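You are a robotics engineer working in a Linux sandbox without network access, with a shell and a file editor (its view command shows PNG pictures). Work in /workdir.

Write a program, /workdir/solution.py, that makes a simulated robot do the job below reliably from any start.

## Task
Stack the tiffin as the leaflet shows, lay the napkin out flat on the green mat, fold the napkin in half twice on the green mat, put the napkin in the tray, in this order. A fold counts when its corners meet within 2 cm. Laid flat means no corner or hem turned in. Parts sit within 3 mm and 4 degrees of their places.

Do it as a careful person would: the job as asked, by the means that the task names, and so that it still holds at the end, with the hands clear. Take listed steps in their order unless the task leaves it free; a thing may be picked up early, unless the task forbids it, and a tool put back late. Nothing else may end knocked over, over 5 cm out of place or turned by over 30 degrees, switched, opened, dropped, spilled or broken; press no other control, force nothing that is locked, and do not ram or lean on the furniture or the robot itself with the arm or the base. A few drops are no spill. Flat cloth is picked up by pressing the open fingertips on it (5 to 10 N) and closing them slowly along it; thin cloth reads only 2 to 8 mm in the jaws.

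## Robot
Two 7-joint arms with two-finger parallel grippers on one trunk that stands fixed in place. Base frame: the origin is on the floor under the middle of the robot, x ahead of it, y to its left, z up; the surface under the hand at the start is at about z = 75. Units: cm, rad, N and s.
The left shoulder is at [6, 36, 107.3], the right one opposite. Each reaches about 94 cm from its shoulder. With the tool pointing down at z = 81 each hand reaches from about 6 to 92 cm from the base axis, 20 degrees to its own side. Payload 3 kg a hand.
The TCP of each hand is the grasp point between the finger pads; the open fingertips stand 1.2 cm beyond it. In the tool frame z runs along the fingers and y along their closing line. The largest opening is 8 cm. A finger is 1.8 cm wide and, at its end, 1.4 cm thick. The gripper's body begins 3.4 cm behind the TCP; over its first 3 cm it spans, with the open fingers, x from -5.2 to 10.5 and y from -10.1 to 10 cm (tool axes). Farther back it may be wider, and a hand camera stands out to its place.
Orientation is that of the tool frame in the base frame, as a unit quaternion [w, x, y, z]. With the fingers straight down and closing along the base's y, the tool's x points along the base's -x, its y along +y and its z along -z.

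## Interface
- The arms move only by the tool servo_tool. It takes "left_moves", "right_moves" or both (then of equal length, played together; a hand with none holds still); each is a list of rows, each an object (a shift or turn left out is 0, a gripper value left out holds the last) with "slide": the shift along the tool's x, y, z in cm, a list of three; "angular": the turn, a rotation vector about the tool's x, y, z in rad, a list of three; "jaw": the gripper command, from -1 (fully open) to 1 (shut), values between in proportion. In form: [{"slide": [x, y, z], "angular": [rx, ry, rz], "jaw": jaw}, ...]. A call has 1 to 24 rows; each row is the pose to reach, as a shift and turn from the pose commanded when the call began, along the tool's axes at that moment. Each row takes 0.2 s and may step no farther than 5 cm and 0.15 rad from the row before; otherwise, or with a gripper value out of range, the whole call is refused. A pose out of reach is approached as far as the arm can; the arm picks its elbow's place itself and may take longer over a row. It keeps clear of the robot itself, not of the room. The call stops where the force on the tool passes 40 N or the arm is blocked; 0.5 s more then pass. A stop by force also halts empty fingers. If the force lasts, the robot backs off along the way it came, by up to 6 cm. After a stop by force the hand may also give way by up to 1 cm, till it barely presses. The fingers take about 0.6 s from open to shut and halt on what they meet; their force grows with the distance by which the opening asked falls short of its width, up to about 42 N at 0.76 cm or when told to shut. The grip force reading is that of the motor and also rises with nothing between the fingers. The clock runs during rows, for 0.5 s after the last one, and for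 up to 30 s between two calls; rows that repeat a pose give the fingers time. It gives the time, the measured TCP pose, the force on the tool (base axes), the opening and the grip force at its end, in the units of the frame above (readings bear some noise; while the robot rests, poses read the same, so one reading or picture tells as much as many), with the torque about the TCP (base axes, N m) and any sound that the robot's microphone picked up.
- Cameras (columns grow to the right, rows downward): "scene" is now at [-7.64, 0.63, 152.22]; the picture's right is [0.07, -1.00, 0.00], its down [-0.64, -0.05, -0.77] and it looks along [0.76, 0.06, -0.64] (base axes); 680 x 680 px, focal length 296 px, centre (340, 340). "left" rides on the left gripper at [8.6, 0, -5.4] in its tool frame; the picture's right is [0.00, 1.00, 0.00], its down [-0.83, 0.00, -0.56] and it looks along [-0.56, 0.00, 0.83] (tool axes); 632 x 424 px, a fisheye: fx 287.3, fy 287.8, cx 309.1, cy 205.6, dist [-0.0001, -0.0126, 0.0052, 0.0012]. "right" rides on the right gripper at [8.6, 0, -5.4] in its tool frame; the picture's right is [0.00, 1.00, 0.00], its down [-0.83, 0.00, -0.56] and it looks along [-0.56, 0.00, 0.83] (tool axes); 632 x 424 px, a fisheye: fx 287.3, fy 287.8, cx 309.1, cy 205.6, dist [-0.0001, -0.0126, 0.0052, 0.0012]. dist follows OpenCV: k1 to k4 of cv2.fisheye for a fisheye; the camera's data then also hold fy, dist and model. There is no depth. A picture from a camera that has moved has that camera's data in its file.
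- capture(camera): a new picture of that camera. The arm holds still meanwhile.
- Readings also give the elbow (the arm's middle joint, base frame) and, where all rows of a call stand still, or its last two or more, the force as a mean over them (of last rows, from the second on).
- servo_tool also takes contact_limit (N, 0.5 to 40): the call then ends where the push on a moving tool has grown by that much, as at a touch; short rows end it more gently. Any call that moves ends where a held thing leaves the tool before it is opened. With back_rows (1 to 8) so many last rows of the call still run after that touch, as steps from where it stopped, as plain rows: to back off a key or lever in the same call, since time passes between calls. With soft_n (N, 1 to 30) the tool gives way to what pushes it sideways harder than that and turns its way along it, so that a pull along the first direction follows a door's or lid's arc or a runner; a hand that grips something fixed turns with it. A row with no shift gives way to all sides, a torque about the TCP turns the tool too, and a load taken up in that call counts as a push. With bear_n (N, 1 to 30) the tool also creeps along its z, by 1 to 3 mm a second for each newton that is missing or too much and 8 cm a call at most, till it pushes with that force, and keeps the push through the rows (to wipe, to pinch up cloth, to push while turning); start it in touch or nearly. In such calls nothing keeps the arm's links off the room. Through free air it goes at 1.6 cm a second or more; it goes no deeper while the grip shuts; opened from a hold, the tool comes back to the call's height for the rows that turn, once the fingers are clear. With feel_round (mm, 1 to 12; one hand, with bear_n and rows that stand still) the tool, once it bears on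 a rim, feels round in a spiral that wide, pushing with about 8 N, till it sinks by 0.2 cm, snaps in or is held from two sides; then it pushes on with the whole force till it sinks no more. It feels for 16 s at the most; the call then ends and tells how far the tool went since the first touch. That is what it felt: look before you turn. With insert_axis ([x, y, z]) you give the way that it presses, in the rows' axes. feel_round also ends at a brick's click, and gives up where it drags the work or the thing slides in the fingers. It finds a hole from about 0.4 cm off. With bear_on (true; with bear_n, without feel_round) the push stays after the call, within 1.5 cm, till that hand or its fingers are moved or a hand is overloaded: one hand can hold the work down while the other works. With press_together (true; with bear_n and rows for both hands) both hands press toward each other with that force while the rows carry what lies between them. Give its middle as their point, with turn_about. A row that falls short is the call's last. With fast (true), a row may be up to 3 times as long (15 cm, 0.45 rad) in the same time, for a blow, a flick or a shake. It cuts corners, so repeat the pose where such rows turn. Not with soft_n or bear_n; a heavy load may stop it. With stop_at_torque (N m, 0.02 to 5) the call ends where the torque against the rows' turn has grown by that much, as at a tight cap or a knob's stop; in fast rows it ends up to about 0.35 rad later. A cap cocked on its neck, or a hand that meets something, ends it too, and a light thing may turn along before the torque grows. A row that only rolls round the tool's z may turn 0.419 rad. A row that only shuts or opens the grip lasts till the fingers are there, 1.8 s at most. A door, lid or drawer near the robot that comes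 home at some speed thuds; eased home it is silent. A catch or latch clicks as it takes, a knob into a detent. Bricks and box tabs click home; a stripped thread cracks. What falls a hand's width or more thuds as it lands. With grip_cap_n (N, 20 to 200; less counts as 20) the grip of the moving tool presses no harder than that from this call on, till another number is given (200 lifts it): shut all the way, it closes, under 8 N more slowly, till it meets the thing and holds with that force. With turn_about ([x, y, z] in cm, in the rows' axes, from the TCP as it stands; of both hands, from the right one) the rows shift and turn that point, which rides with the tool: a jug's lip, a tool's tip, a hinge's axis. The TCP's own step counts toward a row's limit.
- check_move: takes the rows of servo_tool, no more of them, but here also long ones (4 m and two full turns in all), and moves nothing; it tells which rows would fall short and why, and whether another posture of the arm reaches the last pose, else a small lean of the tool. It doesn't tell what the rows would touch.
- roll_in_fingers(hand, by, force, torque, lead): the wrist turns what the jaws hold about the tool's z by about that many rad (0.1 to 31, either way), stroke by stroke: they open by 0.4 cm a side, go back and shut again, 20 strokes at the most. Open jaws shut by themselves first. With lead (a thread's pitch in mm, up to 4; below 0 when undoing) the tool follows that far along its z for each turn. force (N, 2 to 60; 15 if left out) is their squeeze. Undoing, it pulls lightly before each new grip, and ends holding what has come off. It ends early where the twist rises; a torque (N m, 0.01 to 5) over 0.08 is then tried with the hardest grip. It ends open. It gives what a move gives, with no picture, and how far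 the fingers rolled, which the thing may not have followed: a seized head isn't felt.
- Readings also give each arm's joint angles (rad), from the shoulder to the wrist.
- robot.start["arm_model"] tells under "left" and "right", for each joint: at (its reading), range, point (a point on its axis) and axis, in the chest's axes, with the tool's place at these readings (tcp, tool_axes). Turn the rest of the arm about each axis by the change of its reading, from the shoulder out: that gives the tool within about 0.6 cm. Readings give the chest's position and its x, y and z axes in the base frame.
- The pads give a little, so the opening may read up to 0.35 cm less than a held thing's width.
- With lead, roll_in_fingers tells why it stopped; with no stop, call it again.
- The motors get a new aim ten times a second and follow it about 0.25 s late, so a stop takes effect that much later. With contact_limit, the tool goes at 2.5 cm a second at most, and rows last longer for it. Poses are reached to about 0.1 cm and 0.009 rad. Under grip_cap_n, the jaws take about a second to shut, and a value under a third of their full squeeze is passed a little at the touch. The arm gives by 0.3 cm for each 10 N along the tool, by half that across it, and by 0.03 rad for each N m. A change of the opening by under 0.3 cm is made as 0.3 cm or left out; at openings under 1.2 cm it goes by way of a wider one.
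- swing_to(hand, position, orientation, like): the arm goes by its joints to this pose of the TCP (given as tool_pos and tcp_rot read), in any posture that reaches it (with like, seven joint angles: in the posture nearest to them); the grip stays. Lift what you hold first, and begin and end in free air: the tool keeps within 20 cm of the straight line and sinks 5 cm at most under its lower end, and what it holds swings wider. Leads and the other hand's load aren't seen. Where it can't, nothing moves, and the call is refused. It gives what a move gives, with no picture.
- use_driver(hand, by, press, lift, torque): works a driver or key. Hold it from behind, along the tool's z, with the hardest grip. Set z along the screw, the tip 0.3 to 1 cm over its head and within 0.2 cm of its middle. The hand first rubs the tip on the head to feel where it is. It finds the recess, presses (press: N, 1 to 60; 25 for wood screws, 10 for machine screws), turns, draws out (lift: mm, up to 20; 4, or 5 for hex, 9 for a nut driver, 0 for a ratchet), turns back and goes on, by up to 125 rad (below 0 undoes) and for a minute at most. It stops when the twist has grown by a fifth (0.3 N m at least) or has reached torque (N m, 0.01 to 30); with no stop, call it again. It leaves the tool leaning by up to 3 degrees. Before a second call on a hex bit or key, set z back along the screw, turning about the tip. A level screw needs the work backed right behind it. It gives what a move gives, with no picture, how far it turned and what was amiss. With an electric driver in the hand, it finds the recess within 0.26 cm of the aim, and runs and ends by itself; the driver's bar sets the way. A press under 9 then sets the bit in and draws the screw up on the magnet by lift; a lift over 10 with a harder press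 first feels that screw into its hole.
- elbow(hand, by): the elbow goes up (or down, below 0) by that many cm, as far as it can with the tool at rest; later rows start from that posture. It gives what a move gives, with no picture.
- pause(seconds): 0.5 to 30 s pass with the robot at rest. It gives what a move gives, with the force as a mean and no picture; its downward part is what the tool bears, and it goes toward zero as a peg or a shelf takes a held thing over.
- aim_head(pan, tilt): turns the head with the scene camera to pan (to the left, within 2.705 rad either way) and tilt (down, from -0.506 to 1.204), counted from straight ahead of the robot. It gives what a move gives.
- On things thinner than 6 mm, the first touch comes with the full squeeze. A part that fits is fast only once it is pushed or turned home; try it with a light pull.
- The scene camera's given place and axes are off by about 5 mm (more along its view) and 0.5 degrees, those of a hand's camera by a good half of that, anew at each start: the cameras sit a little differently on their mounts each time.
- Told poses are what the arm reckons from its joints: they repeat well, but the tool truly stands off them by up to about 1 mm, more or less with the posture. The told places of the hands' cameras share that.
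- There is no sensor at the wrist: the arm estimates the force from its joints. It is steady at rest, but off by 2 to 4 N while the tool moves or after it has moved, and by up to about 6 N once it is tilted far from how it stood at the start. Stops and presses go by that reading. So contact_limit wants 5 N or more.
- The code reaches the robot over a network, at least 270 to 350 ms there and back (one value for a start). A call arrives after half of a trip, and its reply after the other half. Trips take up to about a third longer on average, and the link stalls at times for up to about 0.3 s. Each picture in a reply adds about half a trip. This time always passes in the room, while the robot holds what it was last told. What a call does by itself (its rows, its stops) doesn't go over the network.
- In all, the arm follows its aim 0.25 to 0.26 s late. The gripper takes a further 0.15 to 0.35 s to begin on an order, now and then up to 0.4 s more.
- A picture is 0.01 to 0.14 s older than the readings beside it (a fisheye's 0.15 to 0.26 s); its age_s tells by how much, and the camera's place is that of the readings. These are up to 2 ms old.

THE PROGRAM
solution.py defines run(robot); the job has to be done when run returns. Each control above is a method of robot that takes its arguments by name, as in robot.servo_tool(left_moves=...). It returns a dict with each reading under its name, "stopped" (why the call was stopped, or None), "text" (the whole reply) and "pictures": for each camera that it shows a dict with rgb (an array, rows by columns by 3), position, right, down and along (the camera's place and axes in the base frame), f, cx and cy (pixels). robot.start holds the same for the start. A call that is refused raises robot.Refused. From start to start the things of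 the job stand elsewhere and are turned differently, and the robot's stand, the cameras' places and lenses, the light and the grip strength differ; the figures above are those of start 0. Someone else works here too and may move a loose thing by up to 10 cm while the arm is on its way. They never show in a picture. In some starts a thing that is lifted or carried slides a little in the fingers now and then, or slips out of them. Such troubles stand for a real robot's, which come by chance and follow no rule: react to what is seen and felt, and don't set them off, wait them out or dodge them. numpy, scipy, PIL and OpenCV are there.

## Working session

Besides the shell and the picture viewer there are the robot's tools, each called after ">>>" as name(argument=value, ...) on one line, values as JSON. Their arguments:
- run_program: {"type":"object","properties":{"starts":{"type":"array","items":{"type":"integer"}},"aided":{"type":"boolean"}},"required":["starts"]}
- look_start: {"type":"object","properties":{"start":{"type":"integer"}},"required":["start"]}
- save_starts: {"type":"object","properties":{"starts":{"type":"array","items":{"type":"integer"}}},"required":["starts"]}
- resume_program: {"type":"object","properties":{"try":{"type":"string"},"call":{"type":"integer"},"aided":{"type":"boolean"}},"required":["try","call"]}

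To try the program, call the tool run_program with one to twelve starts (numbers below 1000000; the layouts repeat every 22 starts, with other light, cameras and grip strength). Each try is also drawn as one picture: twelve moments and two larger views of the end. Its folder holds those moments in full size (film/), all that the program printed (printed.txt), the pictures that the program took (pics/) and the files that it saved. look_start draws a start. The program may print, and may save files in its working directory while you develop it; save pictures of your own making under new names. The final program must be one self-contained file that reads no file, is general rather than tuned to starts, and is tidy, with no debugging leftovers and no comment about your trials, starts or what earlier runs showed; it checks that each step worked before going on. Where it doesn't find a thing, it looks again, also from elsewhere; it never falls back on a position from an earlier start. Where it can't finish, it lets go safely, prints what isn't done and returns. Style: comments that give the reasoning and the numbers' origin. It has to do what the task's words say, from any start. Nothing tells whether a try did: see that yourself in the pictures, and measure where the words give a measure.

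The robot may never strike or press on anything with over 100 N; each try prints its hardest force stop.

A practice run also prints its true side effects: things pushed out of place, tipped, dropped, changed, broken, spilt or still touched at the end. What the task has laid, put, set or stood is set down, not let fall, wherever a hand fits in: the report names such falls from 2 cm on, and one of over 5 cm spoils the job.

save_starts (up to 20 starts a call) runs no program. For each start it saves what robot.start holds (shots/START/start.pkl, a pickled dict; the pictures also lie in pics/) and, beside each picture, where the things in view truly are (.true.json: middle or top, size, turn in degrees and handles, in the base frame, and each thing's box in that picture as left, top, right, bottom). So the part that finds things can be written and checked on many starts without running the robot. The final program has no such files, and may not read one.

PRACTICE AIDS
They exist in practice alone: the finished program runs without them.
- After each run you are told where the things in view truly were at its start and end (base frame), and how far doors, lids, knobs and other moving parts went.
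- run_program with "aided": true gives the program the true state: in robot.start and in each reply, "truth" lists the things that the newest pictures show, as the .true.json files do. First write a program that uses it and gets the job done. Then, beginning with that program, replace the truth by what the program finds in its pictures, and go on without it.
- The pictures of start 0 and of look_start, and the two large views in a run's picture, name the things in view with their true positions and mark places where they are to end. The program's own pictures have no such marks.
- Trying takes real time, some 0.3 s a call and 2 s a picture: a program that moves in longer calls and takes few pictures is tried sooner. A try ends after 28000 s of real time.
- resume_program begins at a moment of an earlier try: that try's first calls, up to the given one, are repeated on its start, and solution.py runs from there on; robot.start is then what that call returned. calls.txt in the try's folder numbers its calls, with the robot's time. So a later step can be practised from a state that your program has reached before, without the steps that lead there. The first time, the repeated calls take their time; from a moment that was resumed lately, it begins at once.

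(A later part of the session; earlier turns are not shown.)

```bash
cd /workdir && wc -l src/*.py dev/*.py && cat dev/mk.sh && cat src/a_core.py
```

```text
   159 src/a_core.py
   225 src/b_camera.py
    69 src/c_find.py
   118 src/d_cell.py
   241 src/e_tiffin.py
   194 src/f_sight.py
   226 src/g_cloth.py
   333 src/h_napkin.py
    76 dev/aid.py
   144 dev/base.py
    40 dev/cam.py
    15 dev/crop.py
    47 dev/dbg.py
    27 dev/e1.py
    47 dev/e2.py
    27 dev/e3.py
    23 dev/e4.py
    59 dev/e5.py
    24 dev/e6.py
    22 dev/e7.py
    24 dev/e8.py
    13 dev/e9.py
     3 dev/ids.py
    16 dev/last2.py
    16 dev/m2.py
    86 dev/mock.py
    63 dev/mockbase.py
    14 dev/mont.py
    73 dev/off.py
     9 dev/ov.py
   173 dev/prim.py
    14 dev/seq.py
    11 dev/t1.py
    16 dev/t10.py
    15 dev/t11.py
     5 dev/t12.py
     8 dev/t13.py
    15 dev/t14.py
     8 dev/t15.py
    13 dev/t16.py
    22 dev/t2.py
    16 dev/t3.py
    13 dev/t4.py
    11 dev/t5.py
    25 dev/t6.py
    15 dev/t7.py
     8 dev/t8.py
    10 dev/t9.py
    15 dev/tif.py
    13 dev/x1.py
    14 dev/x2.py
    13 dev/x3.py
    21 dev/x4.py
    33 dev/x5.py
    34 dev/x6.py
    33 dev/x7.py
    17 dev/y1.py
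    16 dev/y2.py
  3040 total
#!/bin/bash
cd /workdir; cat src/[a-y]_*.py dev/dbg.py $(for x in "$@"; do echo dev/$x.py; done) > solution.py; python3 -c "import ast;ast.parse(open('solution.py').read())"
"""Stack the tiffin, lay the napkin flat on the mat, fold it twice and put it in the tray.

Units are cm, rad and N, in the base frame. A hand's pose is [x, y, z, yaw, tx, ty]: the TCP, the turn
about the vertical (0: closing along y, camera towards the robot) and the lean of the fingers towards
(tx, ty). Yaw is not wrapped, so that a turn always goes the way that the wrist can follow.
"""
import collections
import itertools
import math

import cv2
import numpy as np
from scipy import ndimage, optimize, spatial
from scipy.spatial.transform import Rotation

PI = math.pi
HANDS = ('left', 'right')
OTHER = {'left': 'right', 'right': 'left'}
SIDE = {'left': 1.0, 'right': -1.0}
SHOULDER = {'left': np.array([6.0, 36.0, 107.3]), 'right': np.array([6.0, -36.0, 107.3])}
TABLE = 75.0    # given with the task
MAT = 75.2      # the mat is 2 mm thick
TIP = 1.35      # the TCP stands this high over a surface when the fingertips touch it


class GiveUp(Exception):
    """A step cannot be finished."""


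# ---------------------------------------------------------------- geometry

def unit(v):
    v = np.asarray(v, float)
    return v / (np.linalg.norm(v) + 1e-12)


def heading(angle):
    return np.array([math.cos(angle), math.sin(angle)])


def bearing(v):
    return math.atan2(v[1], v[0])


def across(v):
    """v turned a quarter to the left."""
    return np.array([-v[1], v[0]])


def dist(a, b):
    return float(np.linalg.norm(np.asarray(a, float) - b))


def nearest_turn(angle, to, period=2 * PI):
    return to + (angle - to + period / 2) % period - period / 2


def pose(xy, z, yaw=0.0, lean=(0.0, 0.0)):
    return np.array([xy[0], xy[1], z, yaw, lean[0], lean[1]], float)


def shifted(p, xy=(0.0, 0.0), z=None):
    """The pose moved sideways by xy and, if given, to the height z."""
    return pose(p[:2] + xy, p[2] if z is None else z, p[3], p[4:])


def tool_axes(p):
    turn = Rotation.from_rotvec([p[5], -p[4], 0.0]) * Rotation.from_rotvec([0.0, 0.0, p[3]])
    return turn.as_matrix() * [-1.0, 1.0, -1.0]


def pose_from(position, quaternion, yaw_near):
    axes = Rotation.from_quat([*quaternion[1:], quaternion[0]]).as_matrix()
    lean = unit(axes[:2, 2]) * math.acos(np.clip(-axes[2, 2], -1, 1))
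    upright = Rotation.from_rotvec([-lean[1], lean[0], 0.0]).as_matrix() @ axes
    return pose(position, position[2], nearest_turn(bearing(-upright[:2, 0]), yaw_near), lean)


# ---------------------------------------------------------------- motion

class Arms:
    """Moves the hands through poses in the base frame."""

    def __init__(self, robot):
        self.robot = robot
        self.at = {hand: np.zeros(6) for hand in HANDS}
        self.shut = {hand: False for hand in HANDS}
        self.note(robot.start)

    def note(self, reply):
        self.reply = reply
        for hand in HANDS:
            self.at[hand] = pose_from(reply[hand + '_tool_pos'], reply[hand + '_tcp_rot'], self.at[hand][3])
        return reply

    def width(self, hand):
        return self.reply[hand + '_gripper_width']

    def holds(self, hand):
        """Shut on nothing the jaws read 0; cloth or a tin's wall keeps them 1.5 mm or more apart."""
        return self.shut[hand] and self.width(hand) > 0.05

    def play(self, rows, **options):
        """Plays {hand: [(pose, opening or None), ...]}. False if a call was stopped."""
        lead_in = self.between([self.at[hand] for hand in rows], [path[0][0] for path in rows.values()], 4.6)[:-1]
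        rows = {hand: [(poses[i], None) for poses in lead_in] + list(rows[hand]) for i, hand in enumerate(rows)}
        base = dict(self.at)
        for first in range(0, len(next(iter(rows.values()))), 24):
            moves = {}
            for hand, path in rows.items():
                axes = tool_axes(base[hand])
                moves[hand + '_moves'] = part = []
                for p, opening in path[first:first + 24]:
                    part.append({'slide': (axes.T @ (p[:3] - base[hand][:3])).tolist(),
                                 'angular': Rotation.from_matrix(axes.T @ tool_axes(p)).as_rotvec().tolist()})
                    if opening is not None:
                        part[-1]['jaw'] = float(np.clip(1 - opening / 4, -1, 1))
                        self.shut[hand] = opening == 0
                base[hand] = self.at[hand] = p
            if self.note(self.robot.servo_tool(**moves, **options))['stopped']:
                return False
        return True

    @staticmethod
    def between(start, end, step):
        """The hands' poses on the way from start to end, in steps that a row can take."""
        start, change = np.array(start), np.array(end) - start
        shift = np.linalg.norm(change[:, :3], axis=1).max()
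        turn = (np.abs(change[:, 3]) + np.linalg.norm(change[:, 4:], axis=1)).max()
        count = max(1, math.ceil(shift / step - 1e-6), math.ceil(turn / 0.14 - 1e-6))
        return [start + change * k / count for k in range(1, count + 1)]

    def move(self, ways, step=4.5, opening=None, **options):
        """Takes the hands through {hand: [pose, ...]}, in rows of up to `step` cm. True if they got there.

        The hands pass their n-th poses together. The last row is drawn out, so that the arm has
        settled when the call ends and its reading can stand for the commanded pose.
        """
        points = [np.array([self.at[hand] for hand in ways])]
        for leg in range(max(len(way) for way in ways.values())):
            points += self.between(points[-1], [way[min(leg, len(way) - 1)] for way in ways.values()], step)
        last = points[-1] - points[-2]
        if np.abs(last[:, :3]).max() > 1.0 or np.abs(last[:, 3:]).max() > 0.04:
            points[-1:] = [points[-1] - last * rest for rest in (0.4, 0.1, 0.0)]
        return self.play({hand: [(p[i], opening) for p in points[1:]] for i, hand in enumerate(ways)}, **options) \
            and all(dist(self.at[hand][:3], way[-1][:3]) < 2.0 for hand, way in ways.items())

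    def go(self, hand, *way, **options):
        return self.move({hand: way}, **options)

    def rise(self, hands, z, **options):
        return self.move({hand: [shifted(self.at[hand], z=max(z, self.at[hand][2]))] for hand in hands}, **options)

    def touch(self, hands, z):
        """Lowers the hands to z at most, 1.5 cm a second, till they meet something. True if they did."""
        return not self.move({hand: [shifted(self.at[hand], z=z)] for hand in hands}, step=0.3, contact_limit=5)

    def jaws(self, hands, *openings, **options):
        return self.play({hand: [(self.at[hand], opening) for opening in openings] for hand in hands}, **options)
```

```bash
cd /workdir && cat src/d_cell.py src/f_sight.py
```

```text
# ---------------------------------------------------------------- the robot at its table

OVER = 97.0     # a hand at this height clears the stacked tiffin (90.5), even with a tin (4.6) hanging from it


def hand_boxes(opening):
    """Middles and half sizes of boxes round the fingers, knuckles, body, camera and wrist (tool frame)."""
    y = opening / 2
    spans = np.array([((-1.0, 1.0), (-y - 1.5, y + 1.5), (-1.0, 1.2)),
                      ((-1.3, 1.3), (-y - 3.6, y + 3.6), (-3.4, -1.0)),
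                      ((-5.2, 5.2), (-10.1, 10.1), (-13.0, -3.4)),
                      ((5.2, 10.5), (-3.5, 3.5), (-10.0, -3.4)),
                      ((-6.0, 6.0), (-6.0, 6.0), (-30.0, -13.0))])
    return spans.mean(2), np.ptp(spans, axis=2) / 2


def gap_to(points, p, opening):
    """The least distance from the points to a hand in this pose."""
    middles, halves = hand_boxes(opening)
    beyond = np.abs(((points - p[:3]) @ tool_axes(p))[:, None] - middles) - halves
    return np.linalg.norm(np.maximum(beyond, 0.0), axis=-1).min()


def apart(p, q):
    """Whether hands in these poses keep the 3 cm from each other that the robot asks for."""
    points = np.concatenate([middle + half * box_points(*[(-1, 1)] * 3, count=(5, 9, 3)) for middle, half in zip(*hand_boxes(8))])
    return gap_to(q[:3] + points @ tool_axes(q).T, p, 8) > 3.0


def reaches(hand, p):
    """The arm is not quite straight, and its last joint (-3.65 to 2.08 on the left) is off its stops."""
    return stretch(hand, p) < 70.5 and -3.3 < SIDE[hand] * (p[3] - azimuth(hand, p)) < 1.85


class Cell:
    """Takes pictures, knows what stands where, and keeps the hands clear of it."""

    def __init__(self, robot):
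        self.arms = Arms(robot)
        self.mounts = {hand: np.zeros(6) for hand in HANDS}
        self.mat = None
        self.obstacles = {}

    def picture(self, hand):
        data = self.arms.robot.capture(camera=hand)['pictures'][hand]
        return Picture(data, self.arms.at[hand], self.arms.width(hand), self.mounts[hand])

    def clearance(self, p, opening, ignore=()):
        """The least distance from a hand in this pose to the known things, and from its body to the table."""
        points = np.concatenate([points for name, points in self.obstacles.items() if name not in ignore])
        (middles, halves), up = hand_boxes(opening), tool_axes(p)[2]
        return min(gap_to(points, p, opening), p[2] + (middles @ up - halves @ np.abs(up))[2:].min() - TABLE)

    @staticmethod
    def parked(hand):
        return pose((30.0, 64.0 * SIDE[hand]), 104.0)

    def park(self, hand):
        """Takes the hand out to its side, where a wrist that has flipped over is swung back."""
        arms, goal = self.arms, self.parked(hand)
        if dist(arms.at[hand][:3], goal[:3]) > 1:
            self.fly({hand: goal})
        joints = arms.reply[hand + '_joint angles']
        if abs(joints[4]) > 1.5 or joints[5] < 0 or dist(arms.at[hand][:3], goal[:3]) > 2:
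            print('SWING', hand, joints)
            arms.at[hand] = goal
            arms.note(arms.robot.swing_to(hand=hand, position=goal[:3].tolist(), orientation=[0, 0, 1, 0],
                                          like=[azimuth(hand, goal), 0, 0, 2.2, 0, 1.0, azimuth(hand, goal)]))

    def fly(self, goals, **options):
        """Takes the hands up, across and down to {hand: pose}."""
        arms = self.arms
        if 'opening' in options and min(arms.at[hand][2] for hand in goals) < TABLE + 8:
            arms.rise(goals, TABLE + 9)     # the fingers move only clear of things
        return arms.move({hand: [shifted(p, z=max(p[2], OVER)) for p in (arms.at[hand], goal)] + [goal]
                          for hand, goal in goals.items()}, **options)

    def travel(self, hand, goal, **options):
        """Takes one hand to the goal. The other gets out of the way first, unless it holds something."""
        if not self.arms.holds(OTHER[hand]):
            self.park(OTHER[hand])
        return self.fly({hand: goal}, **options)

    def look(self, hand, target, height=30.0, turn=0.0, back=9.0):
        self.travel(hand, view_pose(hand, np.asarray(target, float), height, turn, back), opening=8)
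        return self.picture(hand)

    def survey(self):
        """Finds the mat and, by its edges seen from several sides, how the hands' cameras are mounted."""
        for hand, y in (('left', 8), ('right', -25), ('left', 40), ('right', 0)):
            mat = rough_mat(self.look(hand, (64, y), 38, back=14))
            if mat is None:
                continue
            views = {hand: self.mat_views(hand, mat) for hand in (hand, OTHER[hand])}
            self.mat, self.mounts, quality = calibrate(views, mat)
            if quality > 0.7:
                break
        else:
            raise GiveUp('the green mat is not to be seen')
        # The leaflet stands right behind the mat, is up to 4 cm wider on a side and leans back 0.6 cm a cm.
        leaflet = box_points((0, 0), (-23, 23), (0, 27), count=(1, 24, 14))
        leaflet[:, 0] = self.mat[3] / 2 + 0.4 + 0.6 * leaflet[:, 2]
        self.obstacles['leaflet'] = turned(leaflet, self.mat[2]) + lifted(self.mat[:2], TABLE)

    def mat_views(self, hand, mat):
        """Two views from above and two from close by: only near and far together tell a shift from a turn."""
        pictures = [self.look(hand, mat[:2], turn=turn) for turn in (-SIDE[hand], SIDE[hand])]
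        near_edge = mat[:2] - heading(mat[2]) * (mat[3] / 2 - 1)
        for turn in (0.8, -0.8):
            low = pose(near_edge, MAT + 5, mat[2] + turn)
            if len(pictures) == 2:
                self.travel(hand, low)
            else:
                self.arms.go(hand, low)
            pictures.append(self.picture(hand))
        return pictures


# ---------------------------------------------------------------- seeing the napkin and the tray

NAPKIN = 27.2       # its side, measured lying flat
PITCH = 2.92        # nine pale stripes, 0.9 wide, run each way this far apart
MARGINS = (1.45, 2.4)       # from the outer stripes' middles to the hems
TRAY = 21.0         # the tray's side, with walls 0.6 thick and 2.8 high round a floor 0.5 thick
TRAY_RIM, TRAY_FLOOR = TABLE + 2.8, TABLE + 0.5


def redness(rgb):
    """About 0.45 on the napkin's checks, and near 0 or below on steel, wood, food and the mat in any light."""
    r, g, b = np.moveaxis(rgb + 6.0, -1, 0)
    return (r - g) / (r + g) - (g - b) / (g + b)


def disc(radius):
    return cv2.getStructuringElement(cv2.MORPH_ELLIPSE, (2 * round(radius) + 1,) * 2)


def edge_in_lane(border, through, out, width=0.9):
    """The farthest point along `out` that the border reaches within a lane through the given point."""
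    offsets = border - through
    aside = np.abs(offsets @ across(out))
    return through + out * (offsets[aside <= max(width, aside.min())] @ out).max()


Tip = collections.namedtuple('Tip', 'place out likeness')


class Sight:
    """The napkin's outline as a picture shows it from above."""

    def __init__(self, picture, centre, z=MAT + 0.15):
        self.plan = plan = Plan(centre, 32.0, 0.125)
        seen = picture.sees(plan.at(z))
        self.red = cv2.GaussianBlur(redness(picture.colours(plan.at(z))) * seen, (0, 0), 0.8)
        checks = self.red[self.red > 0.15]
        level = 0.45 * np.percentile(checks, 75) if len(checks) > 300 else 1.0
        # The pale stripes between the checks are 0.9 wide.
        mask = cv2.morphologyEx((self.red > level).astype(np.uint8), cv2.MORPH_OPEN, disc(1))
        mask = cv2.morphologyEx(mask, cv2.MORPH_CLOSE, disc(1.0 / plan.cell))
        self.border, self.area = plan.outline(mask)
        self.found = self.area > 40
        if self.found:
            self.centre = self.border.mean(0)
            self.whole = plan.read(cv2.erode(seen.astype(np.uint8), disc(4), borderValue=0), self.border).min() > 0.5

    def tips(self):
        """The points that stick out of the outline, as Tip(place, outward direction, likeness to a true corner)."""
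        steps = np.linalg.norm(np.diff(self.border, axis=0), axis=1)
        run = np.r_[0.0, np.cumsum(steps)]
        ring = np.stack([np.interp(np.arange(0, run[-1], 0.2), run, xy) for xy in self.border.T], 1)
        chords = [np.roll(ring, shift, 0) - ring for shift in (-17, 17)]       # 3.4 cm to either side
        bend = np.array([(bearing(behind) - bearing(ahead)) % (2 * PI) for ahead, behind in zip(*chords)])
        tips = []
        for k in np.flatnonzero((bend == ndimage.minimum_filter1d(bend, 21, mode='wrap')) & (bend < 2.4)):
            edges = [np.roll(ring, -k, 0)[way * np.arange(4, 20)] for way in (1, -1)]
            ways = np.array([unit(edge[8:].mean(0) - edge[:8].mean(0)) for edge in edges])
            likeness = 0.0
            if abs(ways[0] @ ways[1]) < 0.6:
                vertex = np.linalg.solve([across(way) for way in ways],
                                         [across(way) @ edge.mean(0) for way, edge in zip(ways, edges)])
                likeness = self.likeness(vertex, ways) if dist(vertex, ring[k]) < 1.2 else 0.0
            tips.append(Tip(ring[k], -unit(chords[0][k] / np.linalg.norm(chords[0][k]) + unit(chords[1][k])), likeness))
        return tips

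    def likeness(self, vertex, ways):
        """How well the checks between two edges match those at a corner (a correlation).

        The stripes are 0.9 wide and 2.92 apart, and the first is centred 1.45 or 2.4 inside a hem.
        A fold's edge seldom runs along the stripes, and more seldom at such a distance.
        """
        steps = np.arange(0.4, 4.6, 0.2)
        patch = self.plan.read(self.red, vertex + steps[:, None, None] * ways[0] + steps[:, None] * ways[1])
        bands = [np.clip(2.5 * np.abs(nearest_turn(steps - first, 0, 2.92)) - 0.6, 0, 1)
                 for first in (1.25, 1.45, 1.65, 2.2, 2.4, 2.6)]
        return max(np.corrcoef(patch.ravel(), np.outer(a, b).ravel())[0, 1] for a in bands for b in bands)


def quadratic(xy):
    x, y = np.moveaxis(xy / 14.0, -1, 0)
    return np.stack([np.ones_like(x), x, y, x * x, x * y, y * y], -1)


class Square:
    """Where the hems of a mostly open napkin would lie with nothing turned in, read from its stripes."""

    def __init__(self, sight):
        self.origin = sight.centre
        inside = cv2.fillPoly(np.zeros(sight.red.shape, np.uint8),
                              [np.round((sight.border - sight.plan.origin) / sight.plan.cell)[:, ::-1].astype(np.int32)], 1)
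        depth = (cv2.distanceTransform(inside, cv2.DIST_L2, 5) * sight.plan.cell)[::2, ::2]
        xy, red, cell = sight.plan.xy[::2, ::2] - self.origin, sight.red[::2, ::2], 2 * sight.plan.cell
        body = depth > 0.4
        pale = (red[body].mean() - red) * body
        spectrum = np.abs(np.fft.fft2(pale * depth, (512, 512)))
        waves = np.stack(np.meshgrid(*[2 * PI * np.fft.fftfreq(512, cell)] * 2, indexing='ij'), -1)
        spectrum[np.abs(np.linalg.norm(waves, axis=-1) * PITCH / (2 * PI) - 1) > 0.15] = 0
        first = waves.reshape(-1, 2)[spectrum.argmax()]
        second = waves.reshape(-1, 2)[(spectrum * (np.abs(waves @ first) < 0.5 * first @ first)).argmax()]
        points, models, follows = xy[body], [], True
        for wave in (first, second):
            beat = ndimage.gaussian_filter(pale * np.exp(-1j * xy @ wave), 1.5 / cell)[body]
            model, miss = self.follow(points, beat)
            model[1:3] += wave * 14.0
            models.append(model * PITCH / (2 * PI))
            follows &= np.abs(miss) < 0.7
        self.fit = follows.mean()
        # Where the stripes break off short of the outline, that is a flap's fold and no hem.
        trust = 0.3 + follows[spatial.cKDTree(points).query(sight.border - self.origin)[1]]
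        border = quadratic(sight.border - self.origin) @ np.transpose(models)
        low = np.array([self.first_hem(run, trust + 0.2 * (sight.border[:, 0] < self.origin[0])) for run in border.T])
        self.back = np.linalg.lstsq(quadratic(quadratic(points) @ np.transpose(models) - low - NAPKIN / 2), points, rcond=None)[0]
        self.excess = np.abs(border - low - NAPKIN / 2).max() - NAPKIN / 2
        ring = np.array([(-1, -1), (1, -1), (1, 1), (-1, 1)]) * NAPKIN / 2
        if np.linalg.det(self.back[1:3]) < 0:
            ring = ring[::-1]
        # Side 0 faces the robot, then come the right, the far and the left side; side k runs from corner k to k + 1.
        self.ring = np.roll(ring, -np.argmin(self.place(ring + np.roll(ring, -1, 0))[:, 0]), 0)
        self.corners = self.place(self.ring)
        self.centre = self.corners.mean(0)
        self.hems = np.array([self.on_side(k, share) for k in range(4) for share in np.arange(0, 1, 1 / 14)])
        offsets = self.hems[:, None] - sight.border
        self.feet = sight.border[np.linalg.norm(offsets, axis=-1).argmin(1)]
        self.gaps = np.linalg.norm(self.hems - self.feet, axis=1) * (sight.plan.read(inside, self.hems) < 0.5)

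    @staticmethod
    def follow(points, beat):
        """The stripes' phase as a quadratic, grown from the middle outwards; and what it misses by."""
        terms, radius = quadratic(points), np.linalg.norm(points, axis=1)
        model = np.r_[np.angle(beat[radius < 3].sum()), np.zeros(5)]
        stiffness = np.diag([0, 0.01, 0.01, 0.3, 0.3, 0.3]) * np.abs(beat).mean() * 50
        for reach in np.repeat([4, 6, 8, 10, 12, 15, 20], 3):
            miss = np.angle(beat * np.exp(-1j * terms @ model))
            weights = np.abs(beat) * np.exp(-(miss / 0.7) ** 2) * (radius < reach)
            model += np.linalg.solve(terms.T * weights @ terms + stiffness + 1e-9 * np.eye(6), terms.T @ (weights * miss) - stiffness @ model)
        return model, miss

    @staticmethod
    def first_hem(run, weights):
        """Of the places that the stripes allow for the hems, that which most of the outline keeps to."""
        def merit(low):
            beyond = np.abs(run - low - NAPKIN / 2) - NAPKIN / 2
            return weights @ (np.exp(-(beyond / 0.45) ** 2) - 2.0 * (beyond > 0.8))

        return max((PITCH * n - margin for n in range(-9, 1) for margin in MARGINS), key=merit)

    def place(self, uv):
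        return self.origin + quadratic(np.asarray(uv, float)) @ self.back

    def on_side(self, k, share):
        return self.place(self.ring[k] + (self.ring[(k + 1) % 4] - self.ring[k]) * share)


class Quad:
    """Four straight sides fitted to an outline.

    Side 0 faces the robot, then come the right, the far and the left side; side k runs from corner k to k + 1.
    """

    def __init__(self, border):
        self.border = border
        centre, turn, size = bounding_box(border)
        self.out, reach = [], []
        for k in range(4):
            out = heading(turn + PI + k * PI / 2)
            lanes = np.linspace(-0.35, 0.35, 15) * size[(k + 1) % 2]
            edge = np.array([edge_in_lane(border, centre + across(out) * lane, out, 0.3) for lane in lanes])
            slopes = [(b - a) @ out / ((b - a) @ across(out)) for a, b in itertools.combinations(edge, 2)]
            self.out.append(unit(out - across(out) * np.clip(np.median(slopes), -0.4, 0.4)))
            reach.append(np.median(edge @ self.out[k]))
        self.corners = np.array([np.linalg.solve([self.out[k - 1], self.out[k]], [reach[k - 1], reach[k]])
                                 for k in range(4)])
        self.centre = self.corners.mean(0)
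        self.lengths = np.linalg.norm(np.roll(self.corners, -1, 0) - self.corners, axis=1)
        self.gaps = np.linalg.norm(border - self.corners[:, None], axis=-1).min(1)      # corners turned in
        self.excess = (border @ np.transpose(self.out) - reach).max()                   # flaps sticking out

    def on_side(self, k, share):
        return self.corners[k] + (self.corners[(k + 1) % 4] - self.corners[k]) * share


def find_tray(picture, centre):
    """(middle, turn) of the tray, the one large orange-brown square on the table; or None."""
    plan = Plan(centre, 32.0, 0.2)
    rgb = cv2.GaussianBlur(picture.colours(plan.at(TRAY_RIM)), (0, 0), 1.0) + 6.0
    wood = (rgb[..., 0] > 1.4 * rgb[..., 2]) & (rgb[..., 0] > 1.1 * rgb[..., 1]) & (redness(rgb) < 0.15)
    border, area = plan.outline(ndimage.binary_opening(wood & picture.sees(plan.at(TRAY_RIM)), iterations=2))
    if area < 100:
        return None
    middle, turn, size = bounding_box(border)
    return (middle, turn) if np.abs(size - TRAY).max() < 1.8 else None
```

```bash
cd /workdir && cat src/g_cloth.py
```

```text
# ---------------------------------------------------------------- handling cloth

AHEAD, LEFT = np.array([1.0, 0.0]), np.array([0.0, 1.0])
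CLOTH = MAT + 0.15      # the height of fingertips that press on the napkin
SKIM = 0.028            # with this pitch one pad bears, and the other stands 1 to 2.5 mm higher


def by_pad(stance, spot, z, way, opening=0.0, pitch=0.0):
    """The pose that puts the tip of one pad at (spot, z) and the other pad `opening` farther along `way`.

    The stance gives the yaw and a lean across the closing line; a pitch leans the fingers along `way`.
    """
    p = pose(spot, z + 0.9 * np.linalg.norm(stance[4:]), stance[3], stance[4:] + way * pitch)
    _, y, fingers = tool_axes(p).T
    p[:3] += y * np.sign(y[:2] @ way) * opening / 2 - fingers * 1.2
    return p


def leaning(hand, yaw, poses, most=0.55):
    """The stance at this yaw that leans the least, yet reaches all of `poses(stance)` or comes nearest to it.

    It leans across the closing line, so that both pads stay on the surface. Towards the camera it can
    lean by 0.28 only before that meets the table.
    """
    stance = pose((0, 0), 0, yaw)
    side = np.sign(heading(yaw) @ heading(azimuth(hand, poses(stance)[-1])))
    for lean in np.arange(0.0, min(most, 0.28 if side > 0 else most) + 0.01, 0.04):
        stance = pose((0, 0), 0, yaw, heading(yaw) * side * lean)
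        if all(stretch(hand, p) < 70.0 for p in poses(stance)):
            break
    return stance


def within_reach(hand, xy, z, yaw):
    """A pose in free air, leaning away from the shoulder as far as the arm needs it."""
    for lean in np.arange(0.0, 0.8, 0.05):
        p = pose(xy, z, yaw, heading(azimuth(hand, xy)) * lean)
        if stretch(hand, p) < 69.5:
            break
    return p


def paired(hand, spot, z, way, opening=0.0, pitch=0.0):
    """A pose for working with both hands side by side, closing along `way`.

    Both cameras point to the right, away from the tiffin; near the robot the left wrist doesn't get quite round.
    """
    yaw = nearest_turn(bearing(way) + PI / 2, PI / 2, PI)
    if hand == 'left':
        yaw = min(yaw, azimuth(hand, spot) + 2.0)

    def poses(stance):
        return [by_pad(stance, spot, z, way, opening, pitch)]

    return poses(leaning(hand, yaw, poses))[0]


class Fingers:
    """Takes, lays and smooths cloth."""

    def __init__(self, cell):
        self.cell, self.arms = cell, cell.arms

    def stance(self, hands, way, poses, opening, ignore=()):
        """(hand, stance) that does best at closing along `way` in all of `poses(stance)`, or None."""
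        best, best_merit = None, -math.inf
        busy = min(hands, key=lambda hand: abs(self.arms.at[hand][1]))
        for hand, half_turns in itertools.product(hands, range(-2, 3)):
            yaw = nearest_turn(bearing(way) + PI / 2, 0, PI) + half_turns * PI
            leans = [pose((0, 0), 0, yaw, heading(yaw) * lean) for lean in (-0.3, -0.15, 0.15, 0.28)]
            # Near its shoulder the forearm hangs almost straight down; a lean would make the wrist flip.
            for stance in [leaning(hand, yaw, poses)] + leans * (stretch(hand, poses(leans[1])[0]) > 45):
                if all(reaches(hand, p) for p in poses(stance)):
                    gap = min(self.cell.clearance(p, opening, ignore) for p in poses(stance))
                    merit = min(gap, 1.2) - 4 * np.linalg.norm(stance[4:]) - 0.1 * abs(yaw - self.arms.at[hand][3]) \
                        - 0.5 * (hand != busy)
                    if gap > 0.3 and merit > best_merit:
                        best, best_merit = (hand, stance), merit
        return best

    def press(self, poses, opening, force):
        """Sets the fingertips down in {hand: pose} and bears on them. False if they don't get there."""
        arms, hands = self.arms, list(poses)
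        over = {hand: shifted(p, z=p[2] + 5.0) for hand, p in poses.items()}
        if all(dist(arms.at[hand][:2], p[:2]) < 12 and abs(arms.at[hand][3] - p[3]) < 0.1 and arms.at[hand][2] < 85
               for hand, p in poses.items()):
            there = arms.move({hand: [shifted(arms.at[hand], z=p[2]), p] for hand, p in over.items()}, opening=opening)
        elif len(hands) == 1:
            there = self.cell.travel(hands[0], over[hands[0]], opening=opening)
        else:
            there = self.cell.fly(over, opening=opening)
        if not there:
            return False
        if arms.move({hand: [shifted(p, z=p[2] + 1.2)] for hand, p in poses.items()}, step=1.0, contact_limit=8):
            arms.touch(hands, min(p[2] for p in poses.values()) - 0.7)
        return all(arms.at[hand][2] < p[2] + 3.0 for hand, p in poses.items()) \
            and arms.jaws(hands, None, None, None, bear_n=force)

    def gather(self, poses, opening, drifts):
        """Presses the open fingers on the cloth and shuts them slowly. True if every hand then holds some.

        A hand follows its drift by half of what it closes: so the pad on that side stays where it is.
        """
        arms = self.arms
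        if not self.press(poses, opening, 8):
            return False
        for _ in range(3):
            width = max(arms.width(hand) for hand in poses)
            widths = [*np.arange(width - 0.3, 1.3, -0.3)[:21], 0, 0, 0]
            if arms.play({hand: [(shifted(arms.at[hand], drifts[hand] * (width - w) / 2), w) for w in widths]
                          for hand in poses}, bear_n=8):
                break
        return all(arms.holds(hand) and arms.width(hand) < 2.0 for hand in poses)

    def open_pinch(self, opening, drifts):
        """Sets both hands' fingertips down and opens them on the cloth, which draws the pleat between them flat."""
        arms = self.arms
        arms.touch(HANDS, MAT + TIP - 0.5)
        arms.jaws(HANDS, None, None, None, bear_n=8)
        widths = [*np.arange(1.3, opening, 0.3), opening, opening, opening]
        arms.play({hand: [(shifted(arms.at[hand], drifts[hand] * late / 2), w) for late, w in zip([0, 0] + widths, widths)]
                   for hand in HANDS}, bear_n=8)
        arms.rise(HANDS, TABLE + 9, step=1.5)

    def scoop(self, hands, edge, out, span=6.2, z=CLOTH, ignore=()):
        """Takes all the layers at an edge: one pad pins the cloth `span` inside it, the other pushes it up.

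        Gives the hand that holds it, or None.
        """
        def poses(stance):
            return [by_pad(stance, edge - out * span, z, out, span + 0.9)]

        plan = self.stance(hands, out, poses, span + 0.9, ignore)
        if plan and self.gather({plan[0]: poses(plan[1])[0]}, span + 0.9, {plan[0]: -out}):
            return plan[0]
        return None

    def hang_up(self, left, height, most=30.0):
        """Lifts what both hands hold, takes the left hand to that place and the right one beside it, and draws
        the cloth taut, which undoes the creases between them. Gives their span."""
        arms = self.arms
        arms.move({hand: [within_reach(hand, arms.at[hand][:2], MAT + height, arms.at[hand][3])] for hand in HANDS}, step=3.0)
        start, line = dict(arms.at), arms.at['left'][:2] - arms.at['right'][:2]
        span, ways = max(np.linalg.norm(line), 19.5), {hand: [] for hand in HANDS}
        for share in (0.33, 0.67, 1.0):
            spot = start['left'][:2] + (left - start['left'][:2]) * share
            line_now = heading(bearing(line) + (PI / 2 - bearing(line)) * share) * span
            for hand, xy in zip(HANDS, (spot, spot - line_now)):
                yaw = start[hand][3] + (paired(hand, xy, MAT + height, AHEAD)[3] - start[hand][3]) * share
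                ways[hand].append(within_reach(hand, xy, MAT + height, yaw))
        arms.move(ways, step=3.0)
        # A hem is taut at about 23. A diagonal goes on giving, and past 30 the napkin narrows to a rope.
        slack = arms.go('right', shifted(arms.at['right'], LEFT * min(span - most, 0.0)), step=0.35, contact_limit=5)
        print('tight', span, dist(arms.at['left'][:2], arms.at['right'][:2]), arms.reply['left_wrist_force'], arms.reply['right_wrist_force'])
        return dist(arms.at['left'][:2], arms.at['right'][:2]) - 0.7 * (not slack)

    def let_go(self, hand):
        self.arms.jaws([hand], 2.5, 4.5, 4.5)
        self.arms.rise([hand], TABLE + 12, step=2.5)

    def lay(self, poses_at, hang, run_up=5.0, landing=((3.0, 2.8, 0.9), (0.0, 1.3, 1.0))):
        """Lays what hangs `hang` below the fingertips, so that it trails out flat behind them.

        `poses_at(back, height, pitch)` gives {hand: pose} that far short of the end and over the surface.
        """
        arms = self.arms
        start = poses_at(hang + run_up, hang + 3.0, 0.0)
        arms.move({hand: [shifted(arms.at[hand], z=p[2]), p, p, p, p] for hand, p in start.items()}, step=2.5)
        path = [poses_at(*point) for point in ((hang + run_up - 1.0, hang + 1.0, 0.0), (0.57 * hang, 0.48 * hang, 0.6), *landing)]
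        return all(arms.holds(hand) for hand in start) \
            and arms.move({hand: [poses[hand] for poses in path] for hand in start}, step=1.5) \
            and all(arms.holds(hand) for hand in start)

    def sweep(self, poses_at, run, opening=4.5):
        """Lets go of what has been laid and tips the pleat that was held forward, with the trailing pad.

        `poses_at(ahead, height, opening)` gives {hand: pose} with that pad so far on and over the surface.
        """
        arms = self.arms
        path = [(poses_at(0.0, 1.5, w), w) for w in (1.5, (1.5 + opening) / 2, opening, opening, opening)]
        path += [(poses_at(ahead, 1.3, opening), None) for ahead in np.linspace(0, run, math.ceil(run / 0.8) + 1)[1:]]
        hands = list(path[0][0])
        arms.play({hand: [(poses[hand], w) for poses, w in path] for hand in hands})
        arms.touch(hands, min(arms.at[hand][2] for hand in hands) - 1.5)
        arms.jaws(hands, None, None, None, bear_n=6)
        lift = [poses_at(run - 0.3, 2.5, opening), poses_at(run - 2.0, 6.5, opening)]
        arms.move({hand: [poses[hand] for poses in lift] for hand in hands}, step=2.0)

    def stroke(self, pin, way, first, last, pitch=0.0, z=CLOTH):
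        """Pins the cloth with one pad and strokes it along `way` with the other, from one opening to another.

        Level, the stroking pad draws a pleat out. With a slight pitch it skims over flat cloth,
        so that it can't drag that along, and turns over only what lies folded back or stands up.
        """
        arms = self.arms

        def poses(stance, openings=(first, last)):
            return [by_pad(stance, pin, z, way, opening, pitch) for opening in openings]

        plan = self.stance(HANDS, way, poses, last)
        if plan is None:
            return False
        hand, stance = plan
        if not self.press({hand: poses(stance)[0]}, first, 6):
            return False
        # The jaws follow their orders two rows later than the arm, so the arm gets its own that much later.
        widths = [*np.arange(max(first + 0.5, 1.3), last, 0.5), last, last, last]
        path = poses(stance, [first, first] + widths)
        arms.play({hand: [(arms.at[hand] + p - path[0], w) for p, w in zip(path, widths)]}, bear_n=6)
        arms.rise([hand], z + 5.5, step=1.5)
        return True

    def put_down(self, hands=HANDS):
        """Lowers whatever the hands hold to the mat, lets go and takes them out of the way."""
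        arms = self.arms
        for hand in sorted(hands, key=arms.holds):
            if arms.holds(hand) and arms.at[hand][2] > TABLE + 8 and not arms.holds(OTHER[hand]) or \
                    arms.holds(hand) and hand == 'left' and arms.at[hand][1] > self.cell.mat[1] + 12:
                low = pose(self.cell.mat[:2] - (12, 0), MAT + 3.0, azimuth(hand, self.cell.mat[:2]))
                arms.go(hand, within_reach(hand, arms.at[hand][:2], TABLE + 40, arms.at[hand][3]),
                        within_reach(hand, low[:2] + (12, 0), TABLE + 40, low[3]), low, step=3.0)
            if arms.holds(hand) or arms.at[hand][2] < TABLE + 8:
                self.let_go(hand)
            self.cell.park(hand)
```

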